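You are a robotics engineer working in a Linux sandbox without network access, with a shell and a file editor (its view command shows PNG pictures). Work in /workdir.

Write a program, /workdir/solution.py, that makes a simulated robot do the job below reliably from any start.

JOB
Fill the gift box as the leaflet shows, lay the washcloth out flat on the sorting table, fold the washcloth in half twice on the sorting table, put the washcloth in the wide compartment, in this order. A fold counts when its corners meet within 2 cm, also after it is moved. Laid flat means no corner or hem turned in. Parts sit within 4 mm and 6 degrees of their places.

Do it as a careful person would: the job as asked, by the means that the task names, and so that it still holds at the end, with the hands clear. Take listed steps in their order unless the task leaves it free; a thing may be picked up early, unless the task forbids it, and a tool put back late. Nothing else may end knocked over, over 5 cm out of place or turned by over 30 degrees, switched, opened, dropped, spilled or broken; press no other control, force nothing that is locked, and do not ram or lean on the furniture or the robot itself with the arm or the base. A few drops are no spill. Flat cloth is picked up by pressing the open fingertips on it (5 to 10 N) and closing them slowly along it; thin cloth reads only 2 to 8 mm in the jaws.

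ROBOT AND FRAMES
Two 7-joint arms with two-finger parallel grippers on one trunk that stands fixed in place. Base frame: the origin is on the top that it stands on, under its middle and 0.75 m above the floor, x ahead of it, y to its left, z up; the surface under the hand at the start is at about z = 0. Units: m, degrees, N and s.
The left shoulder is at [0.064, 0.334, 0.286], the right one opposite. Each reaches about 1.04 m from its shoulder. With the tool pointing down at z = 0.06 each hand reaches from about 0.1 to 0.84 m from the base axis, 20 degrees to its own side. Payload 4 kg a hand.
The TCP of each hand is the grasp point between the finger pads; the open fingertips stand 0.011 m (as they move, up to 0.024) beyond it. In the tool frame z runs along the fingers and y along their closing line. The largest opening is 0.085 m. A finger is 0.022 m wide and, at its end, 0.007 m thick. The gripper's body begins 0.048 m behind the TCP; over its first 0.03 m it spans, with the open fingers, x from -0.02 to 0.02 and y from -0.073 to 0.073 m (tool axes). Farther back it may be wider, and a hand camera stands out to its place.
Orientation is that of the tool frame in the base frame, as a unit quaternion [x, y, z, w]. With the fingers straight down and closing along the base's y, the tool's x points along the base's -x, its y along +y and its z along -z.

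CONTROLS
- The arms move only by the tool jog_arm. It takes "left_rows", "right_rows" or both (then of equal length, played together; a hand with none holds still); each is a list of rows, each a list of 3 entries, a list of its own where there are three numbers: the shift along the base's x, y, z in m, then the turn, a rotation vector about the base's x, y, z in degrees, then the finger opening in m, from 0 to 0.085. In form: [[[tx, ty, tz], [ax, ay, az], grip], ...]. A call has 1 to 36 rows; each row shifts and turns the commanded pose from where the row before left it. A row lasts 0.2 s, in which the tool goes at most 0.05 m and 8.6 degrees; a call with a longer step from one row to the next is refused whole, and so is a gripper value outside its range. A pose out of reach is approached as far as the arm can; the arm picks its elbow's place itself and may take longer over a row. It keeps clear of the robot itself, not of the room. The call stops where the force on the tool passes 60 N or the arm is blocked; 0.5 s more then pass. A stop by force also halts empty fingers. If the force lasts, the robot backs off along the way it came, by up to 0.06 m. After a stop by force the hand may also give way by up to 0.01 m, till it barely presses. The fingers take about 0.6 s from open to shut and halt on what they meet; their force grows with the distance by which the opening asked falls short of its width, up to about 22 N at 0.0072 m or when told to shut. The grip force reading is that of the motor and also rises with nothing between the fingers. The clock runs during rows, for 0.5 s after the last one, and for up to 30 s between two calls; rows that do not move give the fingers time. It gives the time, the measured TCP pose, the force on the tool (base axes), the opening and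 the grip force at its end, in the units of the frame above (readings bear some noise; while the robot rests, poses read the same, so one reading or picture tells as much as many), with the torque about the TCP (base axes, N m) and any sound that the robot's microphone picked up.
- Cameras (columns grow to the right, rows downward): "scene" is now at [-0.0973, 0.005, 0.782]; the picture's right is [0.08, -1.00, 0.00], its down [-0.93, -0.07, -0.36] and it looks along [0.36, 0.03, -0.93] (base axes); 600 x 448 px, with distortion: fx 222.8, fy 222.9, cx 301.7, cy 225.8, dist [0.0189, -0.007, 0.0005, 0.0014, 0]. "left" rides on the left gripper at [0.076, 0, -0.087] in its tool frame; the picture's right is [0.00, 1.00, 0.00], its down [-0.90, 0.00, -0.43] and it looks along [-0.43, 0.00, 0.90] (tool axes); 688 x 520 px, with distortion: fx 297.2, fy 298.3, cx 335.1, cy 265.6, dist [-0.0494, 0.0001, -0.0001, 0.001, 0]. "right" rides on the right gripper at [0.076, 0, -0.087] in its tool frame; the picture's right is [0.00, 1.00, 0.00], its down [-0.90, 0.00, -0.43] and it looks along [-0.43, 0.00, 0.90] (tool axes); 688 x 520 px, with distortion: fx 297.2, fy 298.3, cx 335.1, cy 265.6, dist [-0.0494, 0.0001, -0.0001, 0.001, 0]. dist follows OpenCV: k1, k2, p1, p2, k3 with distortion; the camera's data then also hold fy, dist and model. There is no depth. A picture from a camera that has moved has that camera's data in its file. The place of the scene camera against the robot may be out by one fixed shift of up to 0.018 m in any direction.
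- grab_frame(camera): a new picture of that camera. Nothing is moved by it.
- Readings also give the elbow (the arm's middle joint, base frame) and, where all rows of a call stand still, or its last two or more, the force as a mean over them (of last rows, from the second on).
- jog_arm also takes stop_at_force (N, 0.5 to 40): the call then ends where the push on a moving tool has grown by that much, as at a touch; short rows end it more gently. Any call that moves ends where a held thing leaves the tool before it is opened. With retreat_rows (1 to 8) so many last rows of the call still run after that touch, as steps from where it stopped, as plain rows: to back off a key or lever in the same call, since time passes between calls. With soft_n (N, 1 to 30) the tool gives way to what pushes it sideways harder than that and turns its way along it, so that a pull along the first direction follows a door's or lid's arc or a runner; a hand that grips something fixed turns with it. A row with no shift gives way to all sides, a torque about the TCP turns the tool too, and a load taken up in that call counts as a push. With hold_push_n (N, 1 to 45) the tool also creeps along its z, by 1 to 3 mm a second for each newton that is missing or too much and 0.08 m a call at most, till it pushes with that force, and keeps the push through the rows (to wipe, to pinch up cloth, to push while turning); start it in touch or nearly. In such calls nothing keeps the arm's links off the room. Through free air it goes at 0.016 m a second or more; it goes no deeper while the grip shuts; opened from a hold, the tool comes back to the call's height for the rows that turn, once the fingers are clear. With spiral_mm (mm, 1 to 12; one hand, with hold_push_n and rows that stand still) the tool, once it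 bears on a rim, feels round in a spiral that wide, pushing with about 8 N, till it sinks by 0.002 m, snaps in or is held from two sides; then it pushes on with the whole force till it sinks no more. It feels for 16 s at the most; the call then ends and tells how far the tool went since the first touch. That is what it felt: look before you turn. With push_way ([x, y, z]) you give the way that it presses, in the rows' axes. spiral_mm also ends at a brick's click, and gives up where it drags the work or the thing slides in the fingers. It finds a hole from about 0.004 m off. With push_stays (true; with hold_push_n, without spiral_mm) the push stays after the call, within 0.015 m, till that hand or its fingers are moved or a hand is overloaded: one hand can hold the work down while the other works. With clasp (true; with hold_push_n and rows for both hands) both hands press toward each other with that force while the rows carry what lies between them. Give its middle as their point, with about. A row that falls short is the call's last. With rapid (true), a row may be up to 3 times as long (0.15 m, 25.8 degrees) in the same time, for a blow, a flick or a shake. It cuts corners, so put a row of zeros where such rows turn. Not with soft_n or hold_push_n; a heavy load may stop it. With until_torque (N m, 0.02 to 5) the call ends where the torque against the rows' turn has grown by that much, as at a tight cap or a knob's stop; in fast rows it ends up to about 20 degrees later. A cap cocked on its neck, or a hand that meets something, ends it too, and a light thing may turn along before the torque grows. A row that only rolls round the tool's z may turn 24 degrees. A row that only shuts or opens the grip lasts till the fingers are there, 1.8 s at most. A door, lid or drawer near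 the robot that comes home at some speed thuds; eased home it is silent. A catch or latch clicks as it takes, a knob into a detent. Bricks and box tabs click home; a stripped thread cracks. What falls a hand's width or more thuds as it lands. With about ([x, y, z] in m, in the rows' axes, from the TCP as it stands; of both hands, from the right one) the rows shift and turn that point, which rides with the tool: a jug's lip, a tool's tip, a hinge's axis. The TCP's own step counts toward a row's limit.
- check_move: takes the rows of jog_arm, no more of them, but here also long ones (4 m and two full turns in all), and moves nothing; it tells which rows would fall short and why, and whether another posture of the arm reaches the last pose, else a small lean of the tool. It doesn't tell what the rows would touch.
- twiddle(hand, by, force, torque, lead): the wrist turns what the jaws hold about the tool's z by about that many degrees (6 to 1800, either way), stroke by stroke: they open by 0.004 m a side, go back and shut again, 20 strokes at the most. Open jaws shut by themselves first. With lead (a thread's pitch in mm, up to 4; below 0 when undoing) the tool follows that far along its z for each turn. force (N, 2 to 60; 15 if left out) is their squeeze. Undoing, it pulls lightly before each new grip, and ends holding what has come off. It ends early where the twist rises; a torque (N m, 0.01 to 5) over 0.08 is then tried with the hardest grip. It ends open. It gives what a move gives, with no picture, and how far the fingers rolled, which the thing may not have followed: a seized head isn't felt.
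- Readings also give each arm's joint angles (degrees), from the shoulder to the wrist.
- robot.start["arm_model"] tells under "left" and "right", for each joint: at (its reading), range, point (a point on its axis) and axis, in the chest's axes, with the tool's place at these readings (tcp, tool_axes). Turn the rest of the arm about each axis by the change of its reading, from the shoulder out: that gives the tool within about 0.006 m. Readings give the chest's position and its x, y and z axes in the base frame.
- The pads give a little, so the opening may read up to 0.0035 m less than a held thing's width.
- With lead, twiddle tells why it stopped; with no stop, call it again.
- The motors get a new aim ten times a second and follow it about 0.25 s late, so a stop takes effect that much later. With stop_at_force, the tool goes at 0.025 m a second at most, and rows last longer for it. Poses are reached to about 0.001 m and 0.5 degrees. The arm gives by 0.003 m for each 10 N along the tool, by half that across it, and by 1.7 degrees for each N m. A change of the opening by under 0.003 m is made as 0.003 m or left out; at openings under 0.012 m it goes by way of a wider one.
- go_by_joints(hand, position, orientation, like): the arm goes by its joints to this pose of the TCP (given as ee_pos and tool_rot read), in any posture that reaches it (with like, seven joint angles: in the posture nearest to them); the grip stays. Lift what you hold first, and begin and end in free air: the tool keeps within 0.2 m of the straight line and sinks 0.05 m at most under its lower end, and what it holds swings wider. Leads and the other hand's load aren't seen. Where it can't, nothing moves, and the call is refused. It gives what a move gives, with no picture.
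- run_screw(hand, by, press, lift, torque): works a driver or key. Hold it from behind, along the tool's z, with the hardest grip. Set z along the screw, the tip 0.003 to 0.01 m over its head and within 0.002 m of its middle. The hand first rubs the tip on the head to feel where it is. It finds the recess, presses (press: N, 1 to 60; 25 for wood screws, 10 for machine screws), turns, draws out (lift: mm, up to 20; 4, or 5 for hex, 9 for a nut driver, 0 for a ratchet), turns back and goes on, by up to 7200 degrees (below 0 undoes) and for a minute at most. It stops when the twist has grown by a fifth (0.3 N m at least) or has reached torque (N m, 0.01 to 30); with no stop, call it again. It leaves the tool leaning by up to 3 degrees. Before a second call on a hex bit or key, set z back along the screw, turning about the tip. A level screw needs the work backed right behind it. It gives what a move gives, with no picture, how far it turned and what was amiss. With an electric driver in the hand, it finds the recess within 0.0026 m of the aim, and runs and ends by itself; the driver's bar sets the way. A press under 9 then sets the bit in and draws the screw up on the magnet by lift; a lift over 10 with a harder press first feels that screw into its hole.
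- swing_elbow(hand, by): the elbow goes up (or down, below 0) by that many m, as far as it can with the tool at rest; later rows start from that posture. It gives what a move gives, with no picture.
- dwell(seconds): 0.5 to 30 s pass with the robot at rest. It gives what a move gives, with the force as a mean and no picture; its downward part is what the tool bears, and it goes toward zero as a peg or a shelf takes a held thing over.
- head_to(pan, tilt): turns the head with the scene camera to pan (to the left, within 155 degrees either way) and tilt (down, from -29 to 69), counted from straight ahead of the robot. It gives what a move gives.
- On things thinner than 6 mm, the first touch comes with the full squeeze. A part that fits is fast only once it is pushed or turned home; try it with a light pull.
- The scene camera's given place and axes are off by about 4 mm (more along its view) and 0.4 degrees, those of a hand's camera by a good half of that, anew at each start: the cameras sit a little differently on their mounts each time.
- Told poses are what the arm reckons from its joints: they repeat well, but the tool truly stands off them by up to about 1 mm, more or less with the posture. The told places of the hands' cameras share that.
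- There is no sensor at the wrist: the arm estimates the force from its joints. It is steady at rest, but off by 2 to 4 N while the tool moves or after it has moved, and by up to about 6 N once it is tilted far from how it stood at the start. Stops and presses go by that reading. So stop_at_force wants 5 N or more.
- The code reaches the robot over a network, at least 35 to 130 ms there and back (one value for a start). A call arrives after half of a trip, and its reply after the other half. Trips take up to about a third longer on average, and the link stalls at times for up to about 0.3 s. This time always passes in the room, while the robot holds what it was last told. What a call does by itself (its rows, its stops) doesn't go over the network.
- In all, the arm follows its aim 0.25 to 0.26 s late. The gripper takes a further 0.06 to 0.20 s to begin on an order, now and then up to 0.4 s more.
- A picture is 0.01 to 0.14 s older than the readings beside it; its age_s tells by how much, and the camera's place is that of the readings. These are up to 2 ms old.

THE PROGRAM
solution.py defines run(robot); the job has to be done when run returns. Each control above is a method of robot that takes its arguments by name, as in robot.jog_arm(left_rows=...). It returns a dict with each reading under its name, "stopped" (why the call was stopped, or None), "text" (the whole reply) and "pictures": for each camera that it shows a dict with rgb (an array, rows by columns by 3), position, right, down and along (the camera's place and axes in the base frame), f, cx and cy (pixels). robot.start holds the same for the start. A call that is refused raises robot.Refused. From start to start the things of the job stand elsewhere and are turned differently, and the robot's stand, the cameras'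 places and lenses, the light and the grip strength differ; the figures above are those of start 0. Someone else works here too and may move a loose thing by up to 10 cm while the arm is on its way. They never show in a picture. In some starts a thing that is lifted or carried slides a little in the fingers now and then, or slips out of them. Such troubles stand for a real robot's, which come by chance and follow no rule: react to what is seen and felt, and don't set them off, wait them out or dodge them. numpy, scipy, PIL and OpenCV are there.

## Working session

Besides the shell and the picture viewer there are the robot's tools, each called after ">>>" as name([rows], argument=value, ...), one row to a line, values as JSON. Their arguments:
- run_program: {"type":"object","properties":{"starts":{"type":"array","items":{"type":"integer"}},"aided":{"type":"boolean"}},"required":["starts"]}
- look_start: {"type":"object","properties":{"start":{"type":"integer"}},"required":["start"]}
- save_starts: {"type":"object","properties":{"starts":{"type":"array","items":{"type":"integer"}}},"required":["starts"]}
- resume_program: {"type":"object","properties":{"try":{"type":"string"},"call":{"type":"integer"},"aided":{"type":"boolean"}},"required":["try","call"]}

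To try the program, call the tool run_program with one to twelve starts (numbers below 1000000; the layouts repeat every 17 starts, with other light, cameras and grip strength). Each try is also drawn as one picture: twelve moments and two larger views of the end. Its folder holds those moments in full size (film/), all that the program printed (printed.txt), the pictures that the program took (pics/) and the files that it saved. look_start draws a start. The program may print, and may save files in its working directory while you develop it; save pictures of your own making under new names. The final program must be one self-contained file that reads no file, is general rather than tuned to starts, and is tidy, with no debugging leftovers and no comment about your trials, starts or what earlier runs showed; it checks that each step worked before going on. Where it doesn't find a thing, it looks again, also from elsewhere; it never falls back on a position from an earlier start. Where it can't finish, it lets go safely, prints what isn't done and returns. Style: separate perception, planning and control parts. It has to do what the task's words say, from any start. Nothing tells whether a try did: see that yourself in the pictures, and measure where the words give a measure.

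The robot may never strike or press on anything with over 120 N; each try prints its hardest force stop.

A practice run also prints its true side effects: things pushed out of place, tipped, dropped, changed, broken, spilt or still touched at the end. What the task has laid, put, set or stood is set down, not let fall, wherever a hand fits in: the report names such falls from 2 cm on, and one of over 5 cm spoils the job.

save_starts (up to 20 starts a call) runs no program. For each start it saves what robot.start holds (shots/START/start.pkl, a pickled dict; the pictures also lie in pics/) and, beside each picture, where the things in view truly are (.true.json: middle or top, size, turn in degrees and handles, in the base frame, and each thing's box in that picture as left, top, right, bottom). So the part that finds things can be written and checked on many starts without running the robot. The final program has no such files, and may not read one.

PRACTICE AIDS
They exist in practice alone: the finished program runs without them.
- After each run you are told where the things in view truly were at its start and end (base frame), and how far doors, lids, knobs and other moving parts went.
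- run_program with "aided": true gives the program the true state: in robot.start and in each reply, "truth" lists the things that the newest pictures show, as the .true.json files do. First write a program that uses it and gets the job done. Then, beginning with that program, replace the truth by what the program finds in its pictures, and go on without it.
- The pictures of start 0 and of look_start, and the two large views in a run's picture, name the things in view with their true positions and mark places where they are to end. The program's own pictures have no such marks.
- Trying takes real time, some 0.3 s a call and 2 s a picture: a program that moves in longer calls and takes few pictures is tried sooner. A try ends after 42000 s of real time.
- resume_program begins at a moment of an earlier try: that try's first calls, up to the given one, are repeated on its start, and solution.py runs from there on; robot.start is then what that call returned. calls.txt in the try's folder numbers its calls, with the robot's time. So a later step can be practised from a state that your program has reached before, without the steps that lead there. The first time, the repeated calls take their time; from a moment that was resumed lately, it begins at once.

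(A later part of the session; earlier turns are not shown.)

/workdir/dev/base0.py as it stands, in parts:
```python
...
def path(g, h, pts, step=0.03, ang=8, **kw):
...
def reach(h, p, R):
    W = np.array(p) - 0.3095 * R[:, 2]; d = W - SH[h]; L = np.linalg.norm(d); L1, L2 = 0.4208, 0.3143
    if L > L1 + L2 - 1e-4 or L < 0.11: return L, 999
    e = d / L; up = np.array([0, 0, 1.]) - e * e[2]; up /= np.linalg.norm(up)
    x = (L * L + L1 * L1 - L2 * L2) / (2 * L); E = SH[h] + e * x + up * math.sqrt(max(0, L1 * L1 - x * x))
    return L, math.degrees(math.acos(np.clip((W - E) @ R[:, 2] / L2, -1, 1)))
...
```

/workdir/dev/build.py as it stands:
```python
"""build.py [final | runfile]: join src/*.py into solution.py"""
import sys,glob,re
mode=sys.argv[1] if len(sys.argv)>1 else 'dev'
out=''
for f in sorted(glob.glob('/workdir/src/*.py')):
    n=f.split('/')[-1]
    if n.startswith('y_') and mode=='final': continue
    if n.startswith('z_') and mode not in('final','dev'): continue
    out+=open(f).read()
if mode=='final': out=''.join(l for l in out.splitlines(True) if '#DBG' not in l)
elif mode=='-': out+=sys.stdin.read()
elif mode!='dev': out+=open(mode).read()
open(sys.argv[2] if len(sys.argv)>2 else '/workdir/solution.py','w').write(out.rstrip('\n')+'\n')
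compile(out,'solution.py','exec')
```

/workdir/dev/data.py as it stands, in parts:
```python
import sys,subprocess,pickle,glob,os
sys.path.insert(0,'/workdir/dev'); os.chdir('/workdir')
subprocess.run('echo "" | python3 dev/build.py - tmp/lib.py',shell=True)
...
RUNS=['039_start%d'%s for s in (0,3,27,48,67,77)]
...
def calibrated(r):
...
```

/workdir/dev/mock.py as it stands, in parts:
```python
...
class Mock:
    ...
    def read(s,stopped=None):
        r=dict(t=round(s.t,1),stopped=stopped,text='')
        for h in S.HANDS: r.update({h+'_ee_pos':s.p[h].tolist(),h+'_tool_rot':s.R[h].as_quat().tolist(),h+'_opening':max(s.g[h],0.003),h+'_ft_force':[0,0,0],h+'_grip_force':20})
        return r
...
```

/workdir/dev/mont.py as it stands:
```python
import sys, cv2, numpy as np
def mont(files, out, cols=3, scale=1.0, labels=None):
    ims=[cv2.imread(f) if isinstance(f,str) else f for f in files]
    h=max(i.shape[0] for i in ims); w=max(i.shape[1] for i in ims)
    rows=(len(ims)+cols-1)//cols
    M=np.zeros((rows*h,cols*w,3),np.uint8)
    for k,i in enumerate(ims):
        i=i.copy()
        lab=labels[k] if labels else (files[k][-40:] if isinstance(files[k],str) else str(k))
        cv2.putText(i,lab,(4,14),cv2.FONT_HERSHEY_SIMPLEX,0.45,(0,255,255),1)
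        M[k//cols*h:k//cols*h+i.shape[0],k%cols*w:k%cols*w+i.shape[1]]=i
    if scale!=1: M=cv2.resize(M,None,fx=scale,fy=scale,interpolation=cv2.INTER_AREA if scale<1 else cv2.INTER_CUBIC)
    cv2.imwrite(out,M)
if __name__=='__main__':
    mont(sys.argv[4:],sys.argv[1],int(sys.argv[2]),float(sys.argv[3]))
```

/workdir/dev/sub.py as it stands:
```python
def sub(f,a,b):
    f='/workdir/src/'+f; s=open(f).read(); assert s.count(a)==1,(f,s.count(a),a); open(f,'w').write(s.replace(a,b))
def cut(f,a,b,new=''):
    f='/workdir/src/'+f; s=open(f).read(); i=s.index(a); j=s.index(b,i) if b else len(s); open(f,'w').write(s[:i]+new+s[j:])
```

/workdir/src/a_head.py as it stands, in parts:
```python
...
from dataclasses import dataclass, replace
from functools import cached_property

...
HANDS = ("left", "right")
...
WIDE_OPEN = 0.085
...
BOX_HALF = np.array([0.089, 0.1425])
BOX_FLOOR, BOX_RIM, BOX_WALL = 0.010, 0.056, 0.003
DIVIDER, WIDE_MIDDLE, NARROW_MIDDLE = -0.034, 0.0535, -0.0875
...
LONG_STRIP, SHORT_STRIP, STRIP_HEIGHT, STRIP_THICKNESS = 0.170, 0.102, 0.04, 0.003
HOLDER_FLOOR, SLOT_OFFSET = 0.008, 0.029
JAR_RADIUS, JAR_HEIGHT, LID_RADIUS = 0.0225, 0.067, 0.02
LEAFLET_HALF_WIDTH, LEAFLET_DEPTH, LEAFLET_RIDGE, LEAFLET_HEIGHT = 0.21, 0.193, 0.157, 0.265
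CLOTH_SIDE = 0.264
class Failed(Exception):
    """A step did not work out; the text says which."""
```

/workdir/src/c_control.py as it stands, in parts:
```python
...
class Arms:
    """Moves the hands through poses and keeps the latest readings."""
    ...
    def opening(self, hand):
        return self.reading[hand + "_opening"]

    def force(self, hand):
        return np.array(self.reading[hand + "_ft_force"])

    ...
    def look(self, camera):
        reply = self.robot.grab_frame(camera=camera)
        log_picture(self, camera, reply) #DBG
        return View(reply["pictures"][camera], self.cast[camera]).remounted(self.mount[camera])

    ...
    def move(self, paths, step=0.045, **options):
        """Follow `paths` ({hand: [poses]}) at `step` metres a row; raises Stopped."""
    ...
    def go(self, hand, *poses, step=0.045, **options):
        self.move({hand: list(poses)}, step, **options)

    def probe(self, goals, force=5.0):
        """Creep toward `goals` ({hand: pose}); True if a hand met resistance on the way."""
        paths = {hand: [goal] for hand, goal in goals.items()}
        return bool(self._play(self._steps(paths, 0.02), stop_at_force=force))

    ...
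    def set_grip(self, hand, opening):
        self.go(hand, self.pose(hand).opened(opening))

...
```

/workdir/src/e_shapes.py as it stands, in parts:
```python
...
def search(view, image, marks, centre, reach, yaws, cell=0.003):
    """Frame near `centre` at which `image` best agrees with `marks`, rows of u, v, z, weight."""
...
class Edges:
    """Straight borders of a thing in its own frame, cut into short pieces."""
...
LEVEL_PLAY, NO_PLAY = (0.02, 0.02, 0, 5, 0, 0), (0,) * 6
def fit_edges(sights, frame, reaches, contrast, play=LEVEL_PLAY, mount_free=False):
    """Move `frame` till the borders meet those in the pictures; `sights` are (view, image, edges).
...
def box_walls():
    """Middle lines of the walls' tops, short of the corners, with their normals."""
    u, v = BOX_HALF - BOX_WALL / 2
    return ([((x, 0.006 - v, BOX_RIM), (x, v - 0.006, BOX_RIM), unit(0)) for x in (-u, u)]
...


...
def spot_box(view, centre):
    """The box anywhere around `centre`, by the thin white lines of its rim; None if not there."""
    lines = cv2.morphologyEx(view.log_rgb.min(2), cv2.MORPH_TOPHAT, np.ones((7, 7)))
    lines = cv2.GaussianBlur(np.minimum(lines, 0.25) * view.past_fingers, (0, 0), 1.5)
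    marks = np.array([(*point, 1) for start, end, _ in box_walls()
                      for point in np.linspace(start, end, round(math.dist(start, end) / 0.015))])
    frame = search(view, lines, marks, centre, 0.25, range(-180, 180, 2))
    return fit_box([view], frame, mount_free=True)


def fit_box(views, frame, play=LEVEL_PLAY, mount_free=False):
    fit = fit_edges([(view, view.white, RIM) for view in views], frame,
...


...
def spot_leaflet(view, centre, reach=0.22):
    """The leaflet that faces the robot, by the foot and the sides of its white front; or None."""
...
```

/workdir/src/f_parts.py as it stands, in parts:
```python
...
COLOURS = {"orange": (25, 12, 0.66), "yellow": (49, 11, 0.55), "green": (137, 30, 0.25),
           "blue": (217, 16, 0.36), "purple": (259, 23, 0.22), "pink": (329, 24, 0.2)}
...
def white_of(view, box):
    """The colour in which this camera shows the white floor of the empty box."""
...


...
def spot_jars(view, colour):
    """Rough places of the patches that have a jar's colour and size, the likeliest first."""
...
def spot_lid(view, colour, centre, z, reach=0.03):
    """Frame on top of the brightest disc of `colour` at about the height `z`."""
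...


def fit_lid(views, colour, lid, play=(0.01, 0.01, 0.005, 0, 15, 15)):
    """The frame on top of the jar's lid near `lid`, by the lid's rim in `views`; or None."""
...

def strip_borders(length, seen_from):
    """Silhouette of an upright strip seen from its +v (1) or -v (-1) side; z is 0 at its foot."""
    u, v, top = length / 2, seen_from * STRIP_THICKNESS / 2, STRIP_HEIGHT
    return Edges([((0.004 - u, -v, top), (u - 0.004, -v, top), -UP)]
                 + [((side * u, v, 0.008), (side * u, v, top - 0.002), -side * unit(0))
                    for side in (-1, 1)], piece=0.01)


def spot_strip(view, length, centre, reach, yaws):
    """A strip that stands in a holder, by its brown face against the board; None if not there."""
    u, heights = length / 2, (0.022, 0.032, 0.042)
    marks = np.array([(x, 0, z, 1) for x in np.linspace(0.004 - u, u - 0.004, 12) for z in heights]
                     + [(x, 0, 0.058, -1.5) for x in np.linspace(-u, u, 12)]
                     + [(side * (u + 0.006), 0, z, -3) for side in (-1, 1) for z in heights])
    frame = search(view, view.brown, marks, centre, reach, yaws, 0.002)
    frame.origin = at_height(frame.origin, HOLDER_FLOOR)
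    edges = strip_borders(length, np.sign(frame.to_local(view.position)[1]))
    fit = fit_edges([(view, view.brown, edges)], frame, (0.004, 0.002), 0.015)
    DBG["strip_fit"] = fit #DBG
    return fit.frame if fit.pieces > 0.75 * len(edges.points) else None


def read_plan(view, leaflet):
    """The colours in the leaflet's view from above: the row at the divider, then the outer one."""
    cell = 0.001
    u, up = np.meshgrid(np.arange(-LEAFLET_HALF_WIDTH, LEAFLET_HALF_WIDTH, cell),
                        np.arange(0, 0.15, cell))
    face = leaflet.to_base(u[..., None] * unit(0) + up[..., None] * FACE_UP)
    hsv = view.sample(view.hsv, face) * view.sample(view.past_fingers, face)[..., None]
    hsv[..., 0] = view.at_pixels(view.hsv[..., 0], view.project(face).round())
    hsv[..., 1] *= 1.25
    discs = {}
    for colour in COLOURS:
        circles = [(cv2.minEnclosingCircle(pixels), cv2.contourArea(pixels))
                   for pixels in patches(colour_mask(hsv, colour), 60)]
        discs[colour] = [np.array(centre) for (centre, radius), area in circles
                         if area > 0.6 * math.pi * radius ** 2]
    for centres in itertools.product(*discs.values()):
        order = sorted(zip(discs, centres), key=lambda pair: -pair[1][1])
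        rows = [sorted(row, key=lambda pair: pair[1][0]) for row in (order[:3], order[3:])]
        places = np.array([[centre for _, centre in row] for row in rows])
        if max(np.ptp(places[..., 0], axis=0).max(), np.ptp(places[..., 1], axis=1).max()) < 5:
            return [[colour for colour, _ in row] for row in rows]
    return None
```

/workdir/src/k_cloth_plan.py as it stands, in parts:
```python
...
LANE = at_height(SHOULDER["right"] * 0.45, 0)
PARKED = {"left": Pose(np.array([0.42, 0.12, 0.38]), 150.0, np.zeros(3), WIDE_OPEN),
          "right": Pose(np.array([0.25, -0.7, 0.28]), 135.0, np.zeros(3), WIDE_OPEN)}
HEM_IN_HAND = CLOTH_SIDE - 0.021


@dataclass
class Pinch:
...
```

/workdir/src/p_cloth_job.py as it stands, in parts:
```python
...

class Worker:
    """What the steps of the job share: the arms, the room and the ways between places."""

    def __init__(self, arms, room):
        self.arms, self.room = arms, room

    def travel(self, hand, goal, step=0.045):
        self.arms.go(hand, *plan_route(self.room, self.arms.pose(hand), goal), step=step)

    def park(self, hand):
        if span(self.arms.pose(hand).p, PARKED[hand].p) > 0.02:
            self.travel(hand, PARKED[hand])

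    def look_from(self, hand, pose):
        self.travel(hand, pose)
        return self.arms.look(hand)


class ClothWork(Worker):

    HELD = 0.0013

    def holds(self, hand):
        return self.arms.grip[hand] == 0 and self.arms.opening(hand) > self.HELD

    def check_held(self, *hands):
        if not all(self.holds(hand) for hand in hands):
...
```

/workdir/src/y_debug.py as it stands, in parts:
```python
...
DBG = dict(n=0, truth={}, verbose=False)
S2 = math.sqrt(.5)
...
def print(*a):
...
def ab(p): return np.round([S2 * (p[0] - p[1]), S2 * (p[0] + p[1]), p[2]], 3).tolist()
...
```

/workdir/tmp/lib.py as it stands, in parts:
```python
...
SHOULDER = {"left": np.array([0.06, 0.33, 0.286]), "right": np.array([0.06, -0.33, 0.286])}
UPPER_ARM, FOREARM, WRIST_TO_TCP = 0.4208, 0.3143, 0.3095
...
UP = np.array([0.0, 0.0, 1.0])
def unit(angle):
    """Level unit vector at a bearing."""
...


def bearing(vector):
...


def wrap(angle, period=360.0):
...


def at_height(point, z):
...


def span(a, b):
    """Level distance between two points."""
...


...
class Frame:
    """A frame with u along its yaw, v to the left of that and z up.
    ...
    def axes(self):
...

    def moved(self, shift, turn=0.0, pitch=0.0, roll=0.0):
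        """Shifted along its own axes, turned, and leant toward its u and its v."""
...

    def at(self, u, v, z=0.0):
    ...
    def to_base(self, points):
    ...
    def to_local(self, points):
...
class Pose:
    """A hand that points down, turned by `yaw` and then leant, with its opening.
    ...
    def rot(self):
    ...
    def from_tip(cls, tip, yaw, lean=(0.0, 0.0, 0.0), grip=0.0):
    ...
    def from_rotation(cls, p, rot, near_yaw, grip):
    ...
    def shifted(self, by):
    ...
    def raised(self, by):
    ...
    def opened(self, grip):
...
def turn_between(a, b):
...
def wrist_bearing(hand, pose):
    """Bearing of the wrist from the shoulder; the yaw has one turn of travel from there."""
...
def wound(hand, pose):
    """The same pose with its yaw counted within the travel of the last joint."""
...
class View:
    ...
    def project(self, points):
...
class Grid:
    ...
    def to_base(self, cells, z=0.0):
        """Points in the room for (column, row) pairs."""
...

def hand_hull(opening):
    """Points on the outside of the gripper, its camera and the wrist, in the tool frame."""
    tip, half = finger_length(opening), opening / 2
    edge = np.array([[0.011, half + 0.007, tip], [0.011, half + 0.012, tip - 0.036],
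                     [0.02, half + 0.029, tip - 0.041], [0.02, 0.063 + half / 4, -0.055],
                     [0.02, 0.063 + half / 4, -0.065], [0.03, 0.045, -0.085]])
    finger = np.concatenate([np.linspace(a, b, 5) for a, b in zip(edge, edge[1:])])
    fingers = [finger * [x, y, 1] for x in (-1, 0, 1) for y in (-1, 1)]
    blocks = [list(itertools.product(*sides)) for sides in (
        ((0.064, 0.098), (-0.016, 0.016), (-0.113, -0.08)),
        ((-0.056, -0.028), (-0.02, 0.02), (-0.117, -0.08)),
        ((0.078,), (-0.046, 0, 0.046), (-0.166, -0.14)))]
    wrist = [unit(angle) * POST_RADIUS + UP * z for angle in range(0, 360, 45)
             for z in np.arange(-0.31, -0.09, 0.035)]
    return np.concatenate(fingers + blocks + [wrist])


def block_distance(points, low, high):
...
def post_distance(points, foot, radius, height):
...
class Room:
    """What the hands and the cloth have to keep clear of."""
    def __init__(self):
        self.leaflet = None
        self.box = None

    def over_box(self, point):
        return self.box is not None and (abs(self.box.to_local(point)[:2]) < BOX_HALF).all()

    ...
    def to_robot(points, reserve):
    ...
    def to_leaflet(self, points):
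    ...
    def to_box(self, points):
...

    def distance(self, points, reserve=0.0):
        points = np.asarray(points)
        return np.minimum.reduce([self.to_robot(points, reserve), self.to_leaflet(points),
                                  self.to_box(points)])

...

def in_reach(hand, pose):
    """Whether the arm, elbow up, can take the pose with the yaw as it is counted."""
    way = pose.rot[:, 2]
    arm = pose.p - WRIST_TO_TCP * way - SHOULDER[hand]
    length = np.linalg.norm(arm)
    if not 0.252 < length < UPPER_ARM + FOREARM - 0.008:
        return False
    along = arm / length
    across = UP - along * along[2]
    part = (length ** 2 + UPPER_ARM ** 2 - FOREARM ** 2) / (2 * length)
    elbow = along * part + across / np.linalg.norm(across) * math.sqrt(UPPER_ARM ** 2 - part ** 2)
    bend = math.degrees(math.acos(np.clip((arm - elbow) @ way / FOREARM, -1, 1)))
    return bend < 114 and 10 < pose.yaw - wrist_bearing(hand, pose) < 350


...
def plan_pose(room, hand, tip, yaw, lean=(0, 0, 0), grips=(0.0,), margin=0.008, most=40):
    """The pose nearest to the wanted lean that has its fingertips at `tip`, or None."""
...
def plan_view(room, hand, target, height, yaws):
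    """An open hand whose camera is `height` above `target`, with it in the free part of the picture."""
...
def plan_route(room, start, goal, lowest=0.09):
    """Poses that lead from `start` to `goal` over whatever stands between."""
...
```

View /workdir/tmp/m.jpg

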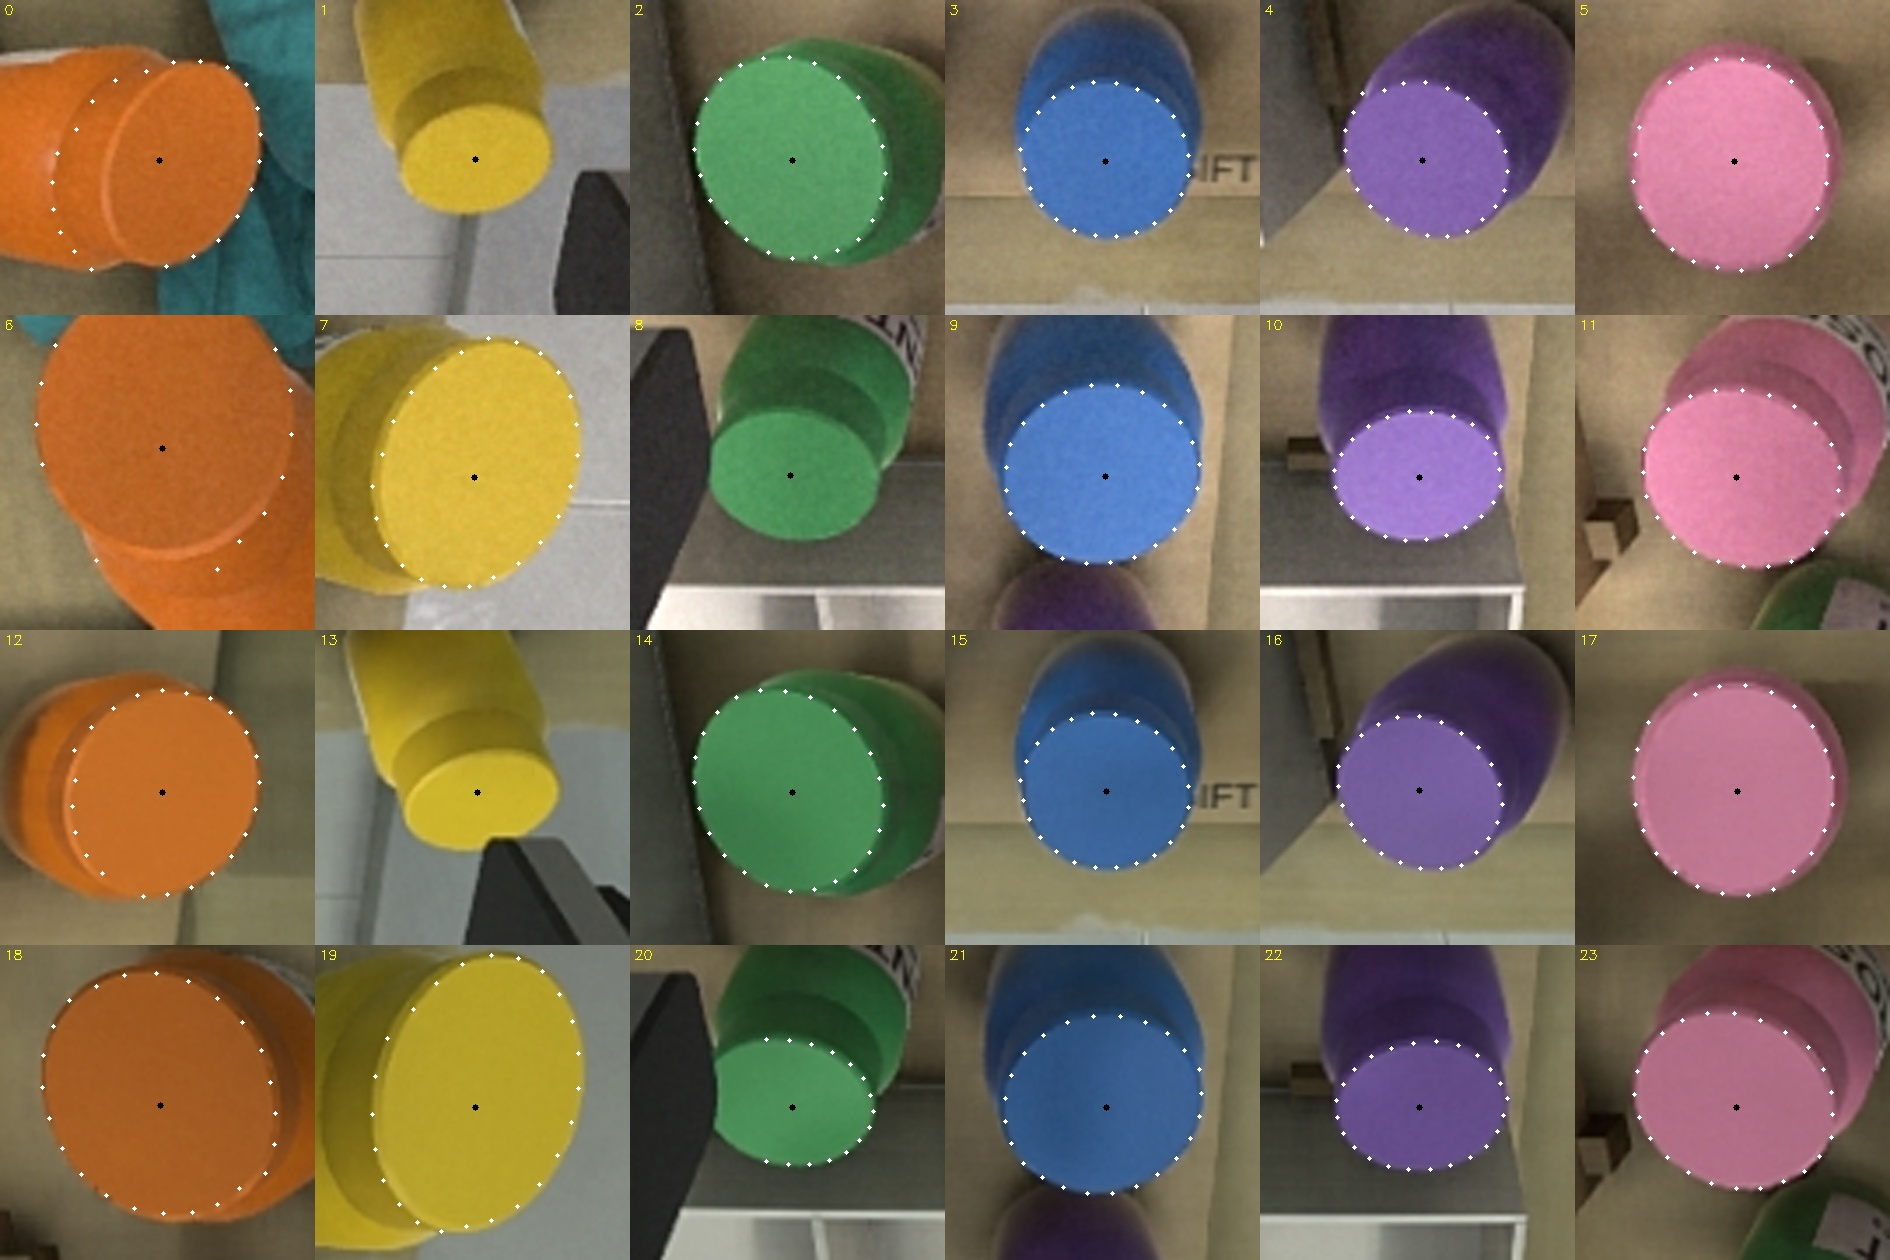

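```bash
cd /workdir && cat > tmp/ed.py <<'E'
import sys; sys.path.insert(0,'/workdir/dev')
from sub import *
sub('a_head.py','0.0225, 0.067, 0.02\n','0.0225, 0.067, 0.0185\n')
# --- strips: frames sit on the middle of the top
cut('f_parts.py','def strip_borders','def read_plan','''def strip_borders(length, seen_from):
    """Silhouette of a strip seen from its +v (1) or -v (-1) side."""
    u, v = length / 2, seen_from * STRIP_THICKNESS / 2
    return Edges([((0.004 - u, -v, 0), (u - 0.004, -v, 0), -UP)]
                 + [((side * u, v, -0.032), (side * u, v, -0.002), -side * unit(0))
                    for side in (-1, 1)], piece=0.01)


def fit_strip(views, length, strip, share=0.7, play=LEVEL_PLAY):
    """The frame on top of the strip near `strip`, if so much of its silhouette shows; or None."""
    sights = [(view, view.brown, strip_borders(length, np.sign(strip.to_local(view.position)[1])))
              for view in views]
    fit = fit_edges(sights, strip, (0.004, 0.002), 0.015, play)
    DBG["strip_fit"] = fit #DBG
    return fit.frame if fit.pieces > share * sum(len(edges.points) for *_, edges in sights) else None


def spot_strip(view, length, centre, reach, box):
    """A strip that stands in a holder, by its brown face against the board; None if not there."""
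    u, heights = length / 2, (0.022, 0.032, 0.042)
    marks = np.array([(x, 0, z, 1) for x in np.linspace(0.004 - u, u - 0.004, 12) for z in heights]
                     + [(x, 0, 0.058, -1.5) for x in np.linspace(-u, u, 12)]
                     + [(side * (u + 0.006), 0, z, -3) for side in (-1, 1) for z in heights])
    brown = view.brown.copy()
    outline = box.to_base(list(itertools.product(*zip([*-BOX_HALF, 0], [*BOX_HALF, BOX_RIM]))))
    cv2.fillConvexPoly(brown, cv2.convexHull(view.project(outline).astype(np.int32)), 0.1)
    frame = search(view, brown, marks, centre, reach, range(-90, 90, 3), 0.002)
    frame.origin[2] = HOLDER_FLOOR + STRIP_HEIGHT
    return fit_strip([view], length, frame, 0.5)


''')
sub('e_shapes.py','np.pad' if 0 else '''frame = search(view, lines, marks, centre, 0.25, range(-180, 180, 2))''','''frame = search(view, lines, marks, centre, 0.25, range(-180, 180, 2))''')
# --- room
sub('j_room.py','''    finger = np.concatenate([np.linspace(a, b, 5) for a, b in zip(edge, edge[1:])])
    fingers = [finger * [x, y, 1] for x in (-1, 0, 1) for y in (-1, 1)]''','''    finger = np.concatenate([np.linspace(a, b, count, endpoint=False)
                             for a, b, count in zip(edge, edge[1:], (8, 4, 4, 2, 4))] + [edge[-1:]])
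    fingers = [finger * [x, y, 1] for x in (-1, -0.33, 0.33, 1) for y in (-1, 1)]''')
sub('j_room.py','''        self.leaflet = None
        self.box = None
''','''        self.leaflet = None
        self.box = None
        self.jars = {}
        self.partitions = []
''')
cut('j_room.py','    def distance(self','def in_reach','''    def to_walls(self, points):
        """Distance to the open box: its floor, its walls and the strips that are in it."""
        local = self.box.to_local(points)
        ends = [(start, end) for start, end, _ in box_walls()] + self.partitions
        return np.minimum.reduce([local[..., 2] - BOX_FLOOR] + [
            block_distance(local, np.minimum(start, end) - [0.002, 0.002, 1],
                           np.maximum(start, end) + [0.002, 0.002, 0]) for start, end in ends])

    def distance(self, points, reserve=0.0, inside=False):
        points = np.asarray(points)
        distances = [self.to_robot(points, reserve)]
        if self.leaflet:
            distances.append(self.to_leaflet(points))
        if self.box:
            distances.append(self.to_walls(points) if inside else self.to_box(points))
        for lid in self.jars.values():
            distances += [post_distance(points, lid, LID_RADIUS + 0.001, lid[2]),
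                          post_distance(points, lid, JAR_RADIUS, lid[2] - 0.016)]
        return np.minimum.reduce(distances)

    def clearance(self, *poses, inside=False):
        """Least room around the hand; the robot keeps a reserve of its own from its posts."""
        hulls = [pose.p + hand_hull(pose.grip) @ pose.rot.T for pose in poses]
        return self.distance(np.concatenate(hulls), 0.013, inside).min()


''')
sub('j_room.py','def hand_hull(opening):','@lru_cache\ndef hand_hull(opening):')
sub('a_head.py','from functools import cached_property','from functools import cached_property, lru_cache')
sub('c_control.py','''    def probe(self, goals''','''    def settle(self, hand, pose):
        """Take up what the last move left to go to `pose`."""
        for _ in range(2):
            now = self.pose(hand)
            print("     settle", np.round((pose.p - now.p) * 1e3, 1), np.round(turn_between(now, pose), 2)) #DBG
            if math.dist(now.p, pose.p) > 0.0003 or np.linalg.norm(turn_between(now, pose)) > 0.2:
                self.go(hand, pose)

    def probe(self, goals''')
cut('p_cloth_job.py','class Worker:','class ClothWork')
cut('k_cloth_plan.py','PARKED = {','HEM_IN_HAND')
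sub('j_room.py','''@lru_cache
''','''PARKED = {"left": Pose(np.array([0.42, 0.12, 0.38]), 150.0, np.zeros(3), WIDE_OPEN),
          "right": Pose(np.array([0.25, -0.7, 0.28]), 135.0, np.zeros(3), WIDE_OPEN)}


@lru_cache
''')
E
python3 tmp/ed.py
cat > src/k_box_plan.py <<'E'
# ======================================================================================
# Planning: the parts of the gift box
# ======================================================================================

CARRY_HEIGHT = 0.088


@dataclass
class Part:
    """A strip (with a length) or a jar (with a colour), and its place in the box's frame."""
    name: str
    place: tuple
    length: float = 0.0
    colour: str = ""

    @property
    def height(self):
        return JAR_HEIGHT if self.colour else STRIP_HEIGHT

    @property
    def width(self):
        return 2 * LID_RADIUS if self.colour else STRIP_THICKNESS

    def goal(self, box):
        """The frame on its top when it is in its place."""
        u, v, turn = self.place
        return Frame(box.at(u, v, BOX_FLOOR + self.height), box.yaw + turn)


def plan_parts(rows):
    """The parts in the order of the leaflet; `rows` are the colours that it shows."""
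    inner = BOX_HALF - BOX_WALL
    u, v = (inner[0] + SLOT_OFFSET) / 2, (inner[1] + NARROW_MIDDLE) / 2 + 0.0007
    return ([Part("long strip", (0, NARROW_MIDDLE, 0), LONG_STRIP)]
            + [Part("short strip", (side * SLOT_OFFSET, NARROW_MIDDLE, 90), SHORT_STRIP)
               for side in (-1, 1)]
            + [Part(colour + " jar", (column * u, NARROW_MIDDLE + side * v, 0), colour=colour)
               for row, side in zip(rows, (1, -1)) for colour, column in zip(row, (-1, 0, 1))])


@dataclass
class Grasp:
    """The right hand on a part: fingertips `along` its u and `depth` under its top, leant along u."""
    along: float
    depth: float
    lean: float
    width: float

    def pose(self, frame, opening=0.0):
        local = Pose.from_tip((self.along, 0, -self.depth), 0.0, unit(0) * self.lean, self.width)
        return wound("right", Pose.from_rotation(frame.to_base(local.p), frame.axes.T @ local.rot,
                                                 0.0, opening))

    def as_taken(self, frame, pose):
        """The grasp that a hand at `pose` has on the part at `frame`."""
        tip, way = frame.to_local(pose.opened(self.width).tip), frame.axes @ pose.rot[:, 2]
        return Grasp(tip[0], -tip[2], math.degrees(math.atan2(way[0], -way[2])), self.width)

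    @property
    def wide(self):
        """The opening with which the fingers come onto the part."""
        return 0.016 + 1.1 * self.width

    @property
    def loose(self):
        """The opening with which they let go of it."""
        return max(0.013, self.width + 0.005)


def grasp_room(room, grasp, frame, opening):
    """Room around the hand on its way down onto `frame`; negative where it does not reach."""
    poses = [grasp.pose(frame, opening).raised(by) for by in (0, 0.03, 0.09)]
    if not all(in_reach("right", pose) for pose in poses):
        return -1.0
    return room.clearance(*poses, inside=True)


def plan_grasp(room, part, seen, goal):
    """A grasp that fits at both ends, with the part's frames there turned to suit it."""
    turns = range(0, 360, 15 if part.colour else 180)
    alongs = (0.0,) if part.length != SHORT_STRIP else (-0.03, -0.024, 0.024, 0.03)
    options = []
    for lean, along, turn in itertools.product(range(-36, 37, 4), alongs, turns):
        depth = 0.016 - 0.011 * abs(math.sin(math.radians(lean)))
        grasp, end = Grasp(along, depth, lean, part.width), goal.moved((0, 0, 0), turn)
        clear = grasp_room(room, grasp, end, grasp.loose)
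        if clear > 0.001:
            options.append((abs(lean) + 300 * abs(along) - 2500 * min(clear, 0.008), grasp, end))
    for _, grasp, end in sorted(options, key=lambda option: option[0]):
        starts = [(min(grasp_room(room, grasp, start, grasp.wide), 0.012), start)
                  for start in (replace(seen, yaw=(end if part.colour else seen).yaw + turn)
                                for turn in turns)]
        clear, start = max(starts, key=lambda pair: pair[0] - 1e-5 * abs(
            grasp.pose(pair[1]).yaw - grasp.pose(end).yaw))
        if clear > 0.003:
            print("  grasp", part.name, grasp, "yaws %.0f %.0f" % (grasp.pose(start).yaw, grasp.pose(end).yaw), "room %.4f %.4f" % (clear, grasp_room(room, grasp, end, grasp.loose))) #DBG
            return grasp, start, end
    raise Failed(f"no room to take the {part.name}")


def plan_carry(grasp, part, start, end):
    """Poses that lift the part, turn it upright and bring it over its place."""
    top = CARRY_HEIGHT + part.height
    first, last = grasp.pose(start), grasp.pose(end)
    turn = last.yaw - first.yaw
    over = [grasp.pose(Frame(at_height((1 - share) * start.origin + share * end.origin, top),
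                             start.yaw + turned * turn))
            for share, turned in ((0.0, 0.0), (0.25, 0.5), (0.5, 1.0), (1.0, 1.0))]
    return [first.raised(0.02)] + over


def plan_hover(room, lid, yaws):
    """An open hand above a jar, which its camera then sees at a slant."""
    for yaw in yaws:
        pose = plan_pose(room, "right", lid + UP * 0.075, yaw, grips=(WIDE_OPEN,), most=10)
        if pose:
            return pose
    return plan_view(room, "right", lid, 0.18, yaws)


E
cat > src/n_worker.py <<'E'
# ======================================================================================
# The job: getting to know the table
# ======================================================================================

class Worker:
    """What the steps of the job share: the arms, the room and the ways between places."""

    def __init__(self, arms, room):
        self.arms, self.room = arms, room

    def travel(self, hand, goal, step=0.045):
        self.arms.go(hand, *plan_route(self.room, self.arms.pose(hand), goal), step=step)

    def park(self, hand):
        if span(self.arms.pose(hand).p, PARKED[hand].p) > 0.02:
            self.travel(hand, PARKED[hand])

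    def look_from(self, hand, pose):
        self.travel(hand, pose)
        return self.arms.look(hand)

    def look_at(self, hand, target, height, yaws):
        return self.look_from(hand, plan_view(self.room, hand, np.asarray(target), height, yaws))

    def find_leaflet(self):
        """Look from high above, ahead of the robot first and then to the sides."""
        for x, y in ((0.3, -0.13), (0.3, 0.05), (0.4, -0.25), (0.2, -0.1), (0.45, 0.1)):
            view = self.look_at("left", (x, y, 0), 0.5, (225, 180, 270))
            fit = spot_leaflet(view, (x, y))
            if fit:
                self.room.leaflet = fit.frame
                return
        raise Failed("the leaflet is not in sight")


class Survey(Worker):

    def rise(self):
        """Nothing is known of the table yet, so the hands first go straight up."""
        poses = {hand: self.arms.pose(hand) for hand in HANDS}
        self.arms.move({hand: [pose.raised(max(0.0, 0.36 - pose.p[2]))]
                        for hand, pose in poses.items()})

    def find_box(self):
        """Measure the box; its rim and floor also tell how the right camera sits and tints."""
        for x, y in ((0.38, -0.5), (0.3, -0.35), (0.5, -0.35), (0.25, -0.6), (0.5, -0.6)):
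            overview = self.look_at("right", (x, y, 0), 0.45, (45, 90, 135))
            fit = spot_box(overview, (x, y))
            if fit:
                self.room.box = box = fit.frame
                views = [self.look_at("right", box.at(0.02, -0.05, BOX_RIM), height, [box.yaw + turn])
                         for height, turn in ((0.2, 90), (0.17, 180), (0.2, 270))]
                fit = fit_box([overview] + views, box, mount_free=True)
            if fit:
                self.room.box, self.arms.mount["right"] = fit.frame, fit.mount
                self.arms.cast["right"] = white_of(views[0], fit.frame)
                print("box", ab(fit.frame.origin), fit.frame.yaw, fit.agreement, fit.mount) #DBG
                return
        raise Failed("the gift box is not in sight")

    def adjust_left_camera(self):
        box = self.room.box
        view = self.look_at("left", box.at(0, 0.03, BOX_RIM), 0.24, [box.yaw + 180, box.yaw + 270])
        fit = fit_box([view], box, NO_PLAY, mount_free=True)
        if fit:
            self.arms.mount["left"] = fit.mount
        self.arms.cast["left"] = white_of(view, box)

    def read_leaflet(self):
        for u, height in ((0.1, 0.27), (0.13, 0.23), (-0.1, 0.27), (0.0, 0.33)):
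            leaflet = self.room.leaflet
            view = self.look_at("left", leaflet.at(u, 0, 0.04), height, [leaflet.yaw + 270])
            rows = read_plan(view, leaflet)
            if rows:
                return rows
            self.find_leaflet()
        raise Failed("the leaflet's plan could not be read")


E
cat > src/o_box_job.py <<'E'
# ======================================================================================
# The job: the gift box
# ======================================================================================

class BoxWork(Worker):
    """The right hand puts the parts into the box one by one."""

    # Where to look for parts, in the box's frame: the board first, then all around.
    VANTAGES = ((0.22, -0.02), (0.25, 0.08), (0.05, -0.05), (0.35, -0.1), (-0.05, 0.1))

    def __init__(self, arms, room):
        super().__init__(arms, room)
        self.placed = []
        self.overview = None

    def note_jars(self, view):
        """Keep track of the jars that are still to be packed."""
        box, packed = self.room.box, [part.colour for part in self.placed]
        for colour in COLOURS.keys() - packed:
            known = self.room.jars.get(colour, box.at(*self.VANTAGES[0]))
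            places = [place for place in spot_jars(view, colour) if span(place, known) < 0.3]
            if places:
                place = min(places, key=lambda place: span(place, known))
                self.room.jars[colour] = spot_lid(view, colour, place, 0.071).origin

    def look_around(self, attempt):
        """A picture of the parts from high above; the last one serves for a first attempt."""
        if attempt or self.overview is None:
            box = self.room.box
            target = box.at(*self.VANTAGES[max(0, attempt - 1)])
            self.overview = self.look_at("right", target, 0.4, [box.yaw + 90, box.yaw + 270]), target
            self.note_jars(self.overview[0])
        return self.overview

    def find_strip(self, part):
        """Measure a strip from beside its middle, where both ends show alike."""
        self.overview = None
        for attempt in range(len(self.VANTAGES) + 1):
            view, target = self.look_around(attempt)
            strip = spot_strip(view, part.length, target, 0.2, self.room.box)
            print("  rough", strip and true_part(part, strip), DBG["strip_fit"].pieces) #DBG
            if strip is None:
                continue
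            side = math.copysign(1, strip.to_local(view.position)[1])
            view = self.look_at("right", strip.at(0, side * 0.045), 0.14, [strip.yaw - side * 90])
            strip = fit_strip([view], part.length, strip)
            print("  fine", strip and true_part(part, strip), DBG["strip_fit"].pieces) #DBG
            if strip:
                return strip
        raise Failed(f"the {part.name} is not in sight")

    def find_jar(self, part):
        """Measure a jar's lid from two sides."""
        for attempt in range(len(self.VANTAGES) + 1):
            self.look_around(attempt)
            if part.colour not in self.room.jars:
                continue
            views, lid = [], Frame(self.room.jars[part.colour], 0.0)
            for turn in (90, 180):
                yaws = [self.room.box.yaw + turn + half for half in (0, 180)]
                views.append(self.look_from("right", plan_hover(self.room, lid.origin, yaws)))
                lid = fit_lid(views, part.colour, spot_lid(views[-1], part.colour, lid.origin, 0.071))
                print("  lid", lid and true_part(part, lid), DBG["lid_fit"].pieces) #DBG
                if lid is None:
                    break
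            else:
                if lid.tilt < 6:
                    lid = fit_lid(views, part.colour, Frame(lid.origin, 0.0), (0.01, 0.01, 0.005, 0, 0, 0))
                if lid:
                    return lid
        raise Failed(f"the {part.name} is not in sight")

    def take(self, part, grasp, start):
        """Grip the part; returns the grasp as it came out."""
        arms = self.arms
        pose = grasp.pose(start, grasp.wide)
        self.travel("right", pose.shifted(start.axes[2] * 0.06))
        arms.look("right") #DBG
        arms.go("right", pose.shifted(start.axes[2] * 0.025), step=0.03)
        arms.go("right", pose, step=0.012)
        arms.settle("right", pose)
        arms.set_grip("right", 0.0)
        print("  gripped", arms.opening("right"), arms.force("right"), grasp.as_taken(start, arms.pose("right"))) #DBG
        return grasp.as_taken(start, arms.pose("right"))

    def set_in(self, part, grasp, end):
        arms = self.arms
        seat = grasp.pose(end)
        above = seat.raised(BOX_RIM - BOX_FLOOR + 0.005)
        arms.go("right", above, step=0.02)
        arms.settle("right", above)
        arms.look("right"); print("  above", true_in_hand(part, grasp, end, arms)) #DBG
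        arms.probe({"right": seat}, force=7.0)
        print("  seated %.4f" % (arms.pose("right").p[2] - seat.p[2]), arms.force("right"), arms.reading["right_ft_torque"], arms.reading["stopped"], [l for l in arms.reading["text"].split("\n") if "sound" in l]) #DBG
        loose = arms.pose("right").opened(grasp.loose)
        arms.go("right", loose, loose, loose.raised(0.025), step=0.015)
        arms.go("right", loose.raised(0.09))
        arms.look("right"); print("  placed", true_part(part, end)) #DBG

    def pack(self, part):
        seen = self.find_jar(part) if part.colour else self.find_strip(part)
        self.room.jars.pop(part.colour, None)
        grasp, start, end = plan_grasp(self.room, part, seen, part.goal(self.room.box))
        grasp = self.take(part, grasp, start)
        poses = plan_carry(grasp, part, start, end)
        self.arms.go("right", *poses[:2], step=0.02)
        self.arms.look("right"); print("  lifted", true_in_hand(part, grasp, start, self.arms)) #DBG
        self.arms.go("right", *poses[2:], step=0.035)
        self.set_in(part, grasp, end)
        self.placed.append(part)
        if part.colour:
            self.room.jars[part.colour] = end.origin
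        else:
            ends = [end.at(side * part.length / 2, 0) for side in (-1, 1)]
            self.room.partitions.append(tuple(self.room.box.to_local(ends)))

    def fill(self, parts):
        for part in parts:
            print(part.name, "t", self.arms.reading["t"]) #DBG
            self.pack(part)


E
cat >> src/y_debug.py <<'E'
def true_part(part, frame):
    ts = DBG['truth'].get(part.name)
    if not ts: return ''
    c = frame.at(0, 0, -part.height / 2); t = min(ts, key=lambda t: math.dist(t['centre'], c)); d = (np.array(t['centre']) - c) * 1e3
    return 'true-est ab%s yaw %.1f tilt %s/%.1f@%.0f' % (np.round([S2 * (d[0] - d[1]), S2 * (d[0] + d[1]), d[2]], 1).tolist(), 0 if part.colour else wrap(t['yaw'] - frame.yaw, 180), t.get('tilt'), frame.tilt, bearing(frame.lean) + 45)
def true_in_hand(part, grasp, frame, arms):
    now = arms.pose('right'); nom = grasp.pose(frame); R = now.rot @ nom.rot.T
    up = R @ frame.axes[2]
    f = Frame(now.p + R @ (frame.origin - nom.p), bearing(R @ frame.axes[0]), unit(bearing(up)) * math.degrees(math.acos(min(1, up[2]))))
    return true_part(part, f) + ' op %.4f' % arms.opening('right')


E
cat > dev/run_box.py <<'E'
def run(robot):
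    arms, room = Arms(robot), Room()
    survey, box = Survey(arms, room), BoxWork(arms, room)
    try:
        survey.rise()
        survey.find_leaflet()
        survey.park("left")
        survey.find_box()
        box.look_around(0)
        survey.adjust_left_camera()
        rows = survey.read_leaflet(); print(rows)
        survey.park("left")
        box.fill(plan_parts(rows))
    except Failed as e:
        print('FAILED', e)
    print('end', arms.reading['t'])
E
cat > tmp/t.py <<'E'
exec(open('/workdir/dev/data.py').read())
import time
for r in RUNS[:2]:
    V,B=calibrated(r); room=Room(); room.box=B; room.leaflet=spot_leaflet(V[9],(0.32,-0.12)).frame; T=V[1].T
    for c in COLOURS: room.jars[c]=np.array(T[c+' jar'][0]['centre'])+[0,0,.0335]
    for k,p in enumerate(plan_parts([['pink','yellow','green'],['purple','orange','blue']])):
        t=T[p.name][k==2 and 1 or 0]; seen=Frame(np.array(t['centre'])+[0,0,p.height/2],t['yaw']); room.jars.pop(p.colour,None); t0=time.time()
        g,s,e=plan_grasp(room,p,seen,p.goal(B)); print('     %.1fs'%(time.time()-t0),[in_reach('right',q) for q in plan_carry(g,p,s,e)],[round(q.yaw) for q in plan_carry(g,p,s,e)])
        if p.colour: room.jars[p.colour]=e.origin
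        else: room.partitions.append(tuple(B.to_local([e.at(k*p.length/2,0) for k in (-1,1)])))
E
python3 tmp/t.py
```

```text
  grasp long strip Grasp(along=0.0, depth=0.016, lean=0, width=0.003) yaws 135 135 room 0.0120 0.0243
     0.0s [True, True, True, True, True] [135, 135, 135, 135, 135]
  grasp short strip Grasp(along=0.024, depth=0.015232678788814622, lean=-4, width=0.003) yaws 135 45 room 0.0060 0.0110
     0.2s [True, True, True, True, True] [135, 135, 90, 45, 45]
  grasp short strip Grasp(along=-0.024, depth=0.016, lean=0, width=0.003) yaws 135 45 room 0.0120 0.0110
     0.3s [True, True, True, True, True] [135, 135, 90, 45, 45]
  grasp pink jar Grasp(along=0.0, depth=0.01446909588943928, lean=-8, width=0.037) yaws 270 270 room 0.0120 0.0081
     0.5s [True, True, True, True, True] [270, 270, 270, 270, 270]
  grasp yellow jar Grasp(along=0.0, depth=0.016, lean=0, width=0.037) yaws 45 45 room 0.0120 0.0066
     0.7s [True, True, True, True, True] [45, 45, 45, 45, 45]
  grasp green jar Grasp(along=0.0, depth=0.016, lean=0, width=0.037) yaws 315 315 room 0.0120 0.0057
     0.8s [True, True, True, True, True] [315, 315, 315, 315, 315]
  grasp purple jar Grasp(along=0.0, depth=0.013712971401004647, lean=-12, width=0.037) yaws 15 15 room 0.0120 0.0090
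     0.5s [True, True, True, True, True] [15, 15, 15, 15, 15]
  grasp orange jar Grasp(along=0.0, depth=0.016, lean=0, width=0.037) yaws 225 225 room 0.0120 0.0066
     0.7s [True, True, True, True, True] [225, 225, 225, 225, 225]
  grasp blue jar Grasp(along=0.0, depth=0.016, lean=0, width=0.037) yaws 0 0 room 0.0120 0.0057
     0.8s [True, True, True, True, True] [0, 0, 0, 0, 0]
  grasp long strip Grasp(along=0.0, depth=0.01446909588943928, lean=8, width=0.003) yaws 135 135 room 0.0120 0.0238
     0.0s [True, True, True, True, True] [135, 135, 135, 135, 135]Traceback (most recent call last):
  File "/workdir/tmp/t.py", line 8, in <module>
    g,s,e=plan_grasp(room,p,seen,p.goal(B)); print('     %.1fs'%(time.time()-t0),[in_reach('right',q) for q in plan_carry(g,p,s,e)],[round(q.yaw) for q in plan_carry(g,p,s,e)])
          ~~~~~~~~~~^^^^^^^^^^^^^^^^^^^^^^^
  File "<string>", line 1094, in plan_grasp
Failed: no room to take the short strip
```

```bash
cd /workdir && cat > tmp/t.py <<'E'
exec(open('/workdir/dev/data.py').read())
V,B=calibrated(RUNS[1]); room=Room(); room.box=B; T=V[1].T
print(B.to_local(SHOULDER['right'])*1e3)
ps=plan_parts([['pink','yellow','green'],['purple','orange','blue']]); e=ps[0].goal(B); room.partitions.append(tuple(B.to_local([e.at(k*.085,0) for k in (-1,1)])))
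p=ps[1]
for turn in (0,180):
  for lean in range(-48,49,4):
    o=[]
    for along in (-.036,-.03,-.024,0,.024,.03,.036):
        g=Grasp(along,0.016 - 0.011 * abs(math.sin(math.radians(lean))),lean,.003); q=g.pose(p.goal(B).moved((0,0,0),turn),.013)
        o.append('%s%5.1f'%(''.join('RN'[not in_reach('right',q.raised(z))] for z in (0,.09)),room.clearance(q,inside=True)*1e3))
    if abs(lean)>16: print(turn,lean,o,'%.0f %.3f'%(q.yaw-wrist_bearing('right',q),np.linalg.norm(q.p-WRIST_TO_TCP*q.rot[:,2]-SHOULDER['right'])))
E
python3 tmp/t.py
```

```text
[-202.5  -75.8  286. ]
0 -48 ['RR  6.1', 'RR  2.3', 'RR -0.8', 'RR -0.9', 'RR -0.5', 'RR -1.2', 'RR -1.9'] 33 0.323
0 -44 ['RR  7.8', 'RR  3.8', 'RR  0.4', 'RR -1.3', 'RR  0.6', 'RR -1.8', 'RR -2.0'] 34 0.309
0 -40 ['NR  7.3', 'NR  5.1', 'NR  1.5', 'RR -1.7', 'RR  1.5', 'RR -1.6', 'RR -1.8'] 36 0.295
0 -36 ['NR  6.8', 'NR  6.2', 'NR  2.4', 'RR -1.9', 'RR  2.6', 'RR -0.8', 'RR -1.5'] 38 0.281
0 -32 ['NN  6.3', 'NR  7.4', 'NR  3.0', 'NR -1.5', 'RR  3.9', 'RR  0.1', 'RR -1.1'] 41 0.268
0 -28 ['NN  5.9', 'NN  8.6', 'NR  3.7', 'NR -1.0', 'NR  5.4', 'NR  1.1', 'RR -1.2'] 44 0.255
0 -24 ['NN  5.6', 'NN  9.9', 'NN  4.6', 'NR -1.5', 'NR  7.0', 'NR  2.2', 'NR -2.0'] 47 0.243
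0 -20 ['NN  5.3', 'NN 11.3', 'NN  5.5', 'NR -1.8', 'NR  8.6', 'NR  3.4', 'NR -1.1'] 51 0.231
0 20 ['NR -1.1', 'NR  3.4', 'NR  8.6', 'NR -1.8', 'NR  5.5', 'NN 11.3', 'NN  5.3'] 117 0.206
0 24 ['RR -2.0', 'RR  2.2', 'NR  7.0', 'NR -1.5', 'NR  4.6', 'NR  9.9', 'NR  5.6'] 123 0.214
0 28 ['RR -1.2', 'RR  1.1', 'RR  5.4', 'NR -1.0', 'NR  3.7', 'NR  8.6', 'NR  5.9'] 127 0.223
0 32 ['RR -1.1', 'RR  0.1', 'RR  3.9', 'RR -1.5', 'NR  3.0', 'NR  7.4', 'NR  6.3'] 131 0.234
0 36 ['RR -1.5', 'RR -0.8', 'RR  2.6', 'RR -1.9', 'RR  2.4', 'NR  6.2', 'NR  6.8'] 135 0.245
0 40 ['RR -1.8', 'RR -1.6', 'RR  1.5', 'RR -1.7', 'RR  1.5', 'RR  5.1', 'RR  7.3'] 138 0.258
0 44 ['RR -2.0', 'RR -1.8', 'RR  0.6', 'RR -1.3', 'RR  0.4', 'RR  3.8', 'RR  7.8'] 140 0.270
0 48 ['RR -1.9', 'RR -1.2', 'RR -0.5', 'RR -0.9', 'RR -0.8', 'RR  2.3', 'RR  6.1'] 142 0.284
180 -48 ['RR  6.1', 'RR  2.3', 'RR -0.8', 'RR -0.9', 'RR -0.5', 'RR -1.2', 'RR -1.9'] 330 0.343
180 -44 ['RR  7.8', 'RR  3.8', 'RR  0.4', 'RR -1.3', 'RR  0.6', 'RR -1.8', 'RR -2.0'] 328 0.329
180 -40 ['RR  7.3', 'RR  5.1', 'RR  1.5', 'RR -1.7', 'RR  1.5', 'RR -1.6', 'RR -1.8'] 326 0.314
180 -36 ['NR  6.8', 'NR  6.2', 'RR  2.4', 'RR -1.9', 'RR  2.6', 'RR -0.8', 'RR -1.5'] 325 0.300
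180 -32 ['NR  6.3', 'NR  7.4', 'NR  3.0', 'RR -1.5', 'RR  3.9', 'RR  0.1', 'RR -1.1'] 322 0.286
180 -28 ['NR  5.9', 'NR  8.6', 'NR  3.7', 'NR -1.0', 'RR  5.4', 'RR  1.1', 'RR -1.2'] 320 0.272
180 -24 ['NR  5.6', 'NR  9.9', 'NR  4.6', 'NR -1.5', 'NR  7.0', 'RR  2.2', 'RR -2.0'] 317 0.259
180 -20 ['NN  5.3', 'NN 11.3', 'NR  5.5', 'NR -1.8', 'NR  8.6', 'NR  3.4', 'NR -1.1'] 313 0.246
180 20 ['NR -1.1', 'NR  3.4', 'NR  8.6', 'NR -1.8', 'NN  5.5', 'NN 11.3', 'NN  5.3'] 249 0.197
180 24 ['NR -2.0', 'NR  2.2', 'NR  7.0', 'NR -1.5', 'NN  4.6', 'NN  9.9', 'NN  5.6'] 243 0.203
180 28 ['RR -1.2', 'NR  1.1', 'NR  5.4', 'NR -1.0', 'NR  3.7', 'NN  8.6', 'NN  5.9'] 238 0.210
180 32 ['RR -1.1', 'RR  0.1', 'RR  3.9', 'NR -1.5', 'NR  3.0', 'NR  7.4', 'NN  6.3'] 233 0.219
180 36 ['RR -1.5', 'RR -0.8', 'RR  2.6', 'RR -1.9', 'NR  2.4', 'NR  6.2', 'NR  6.8'] 229 0.230
180 40 ['RR -1.8', 'RR -1.6', 'RR  1.5', 'RR -1.7', 'NR  1.5', 'NR  5.1', 'NR  7.3'] 226 0.241
180 44 ['RR -2.0', 'RR -1.8', 'RR  0.6', 'RR -1.3', 'RR  0.4', 'RR  3.8', 'RR  7.8'] 223 0.253
180 48 ['RR -1.9', 'RR -1.2', 'RR -0.5', 'RR -0.9', 'RR -0.8', 'RR  2.3', 'RR  6.1'] 221 0.266
```

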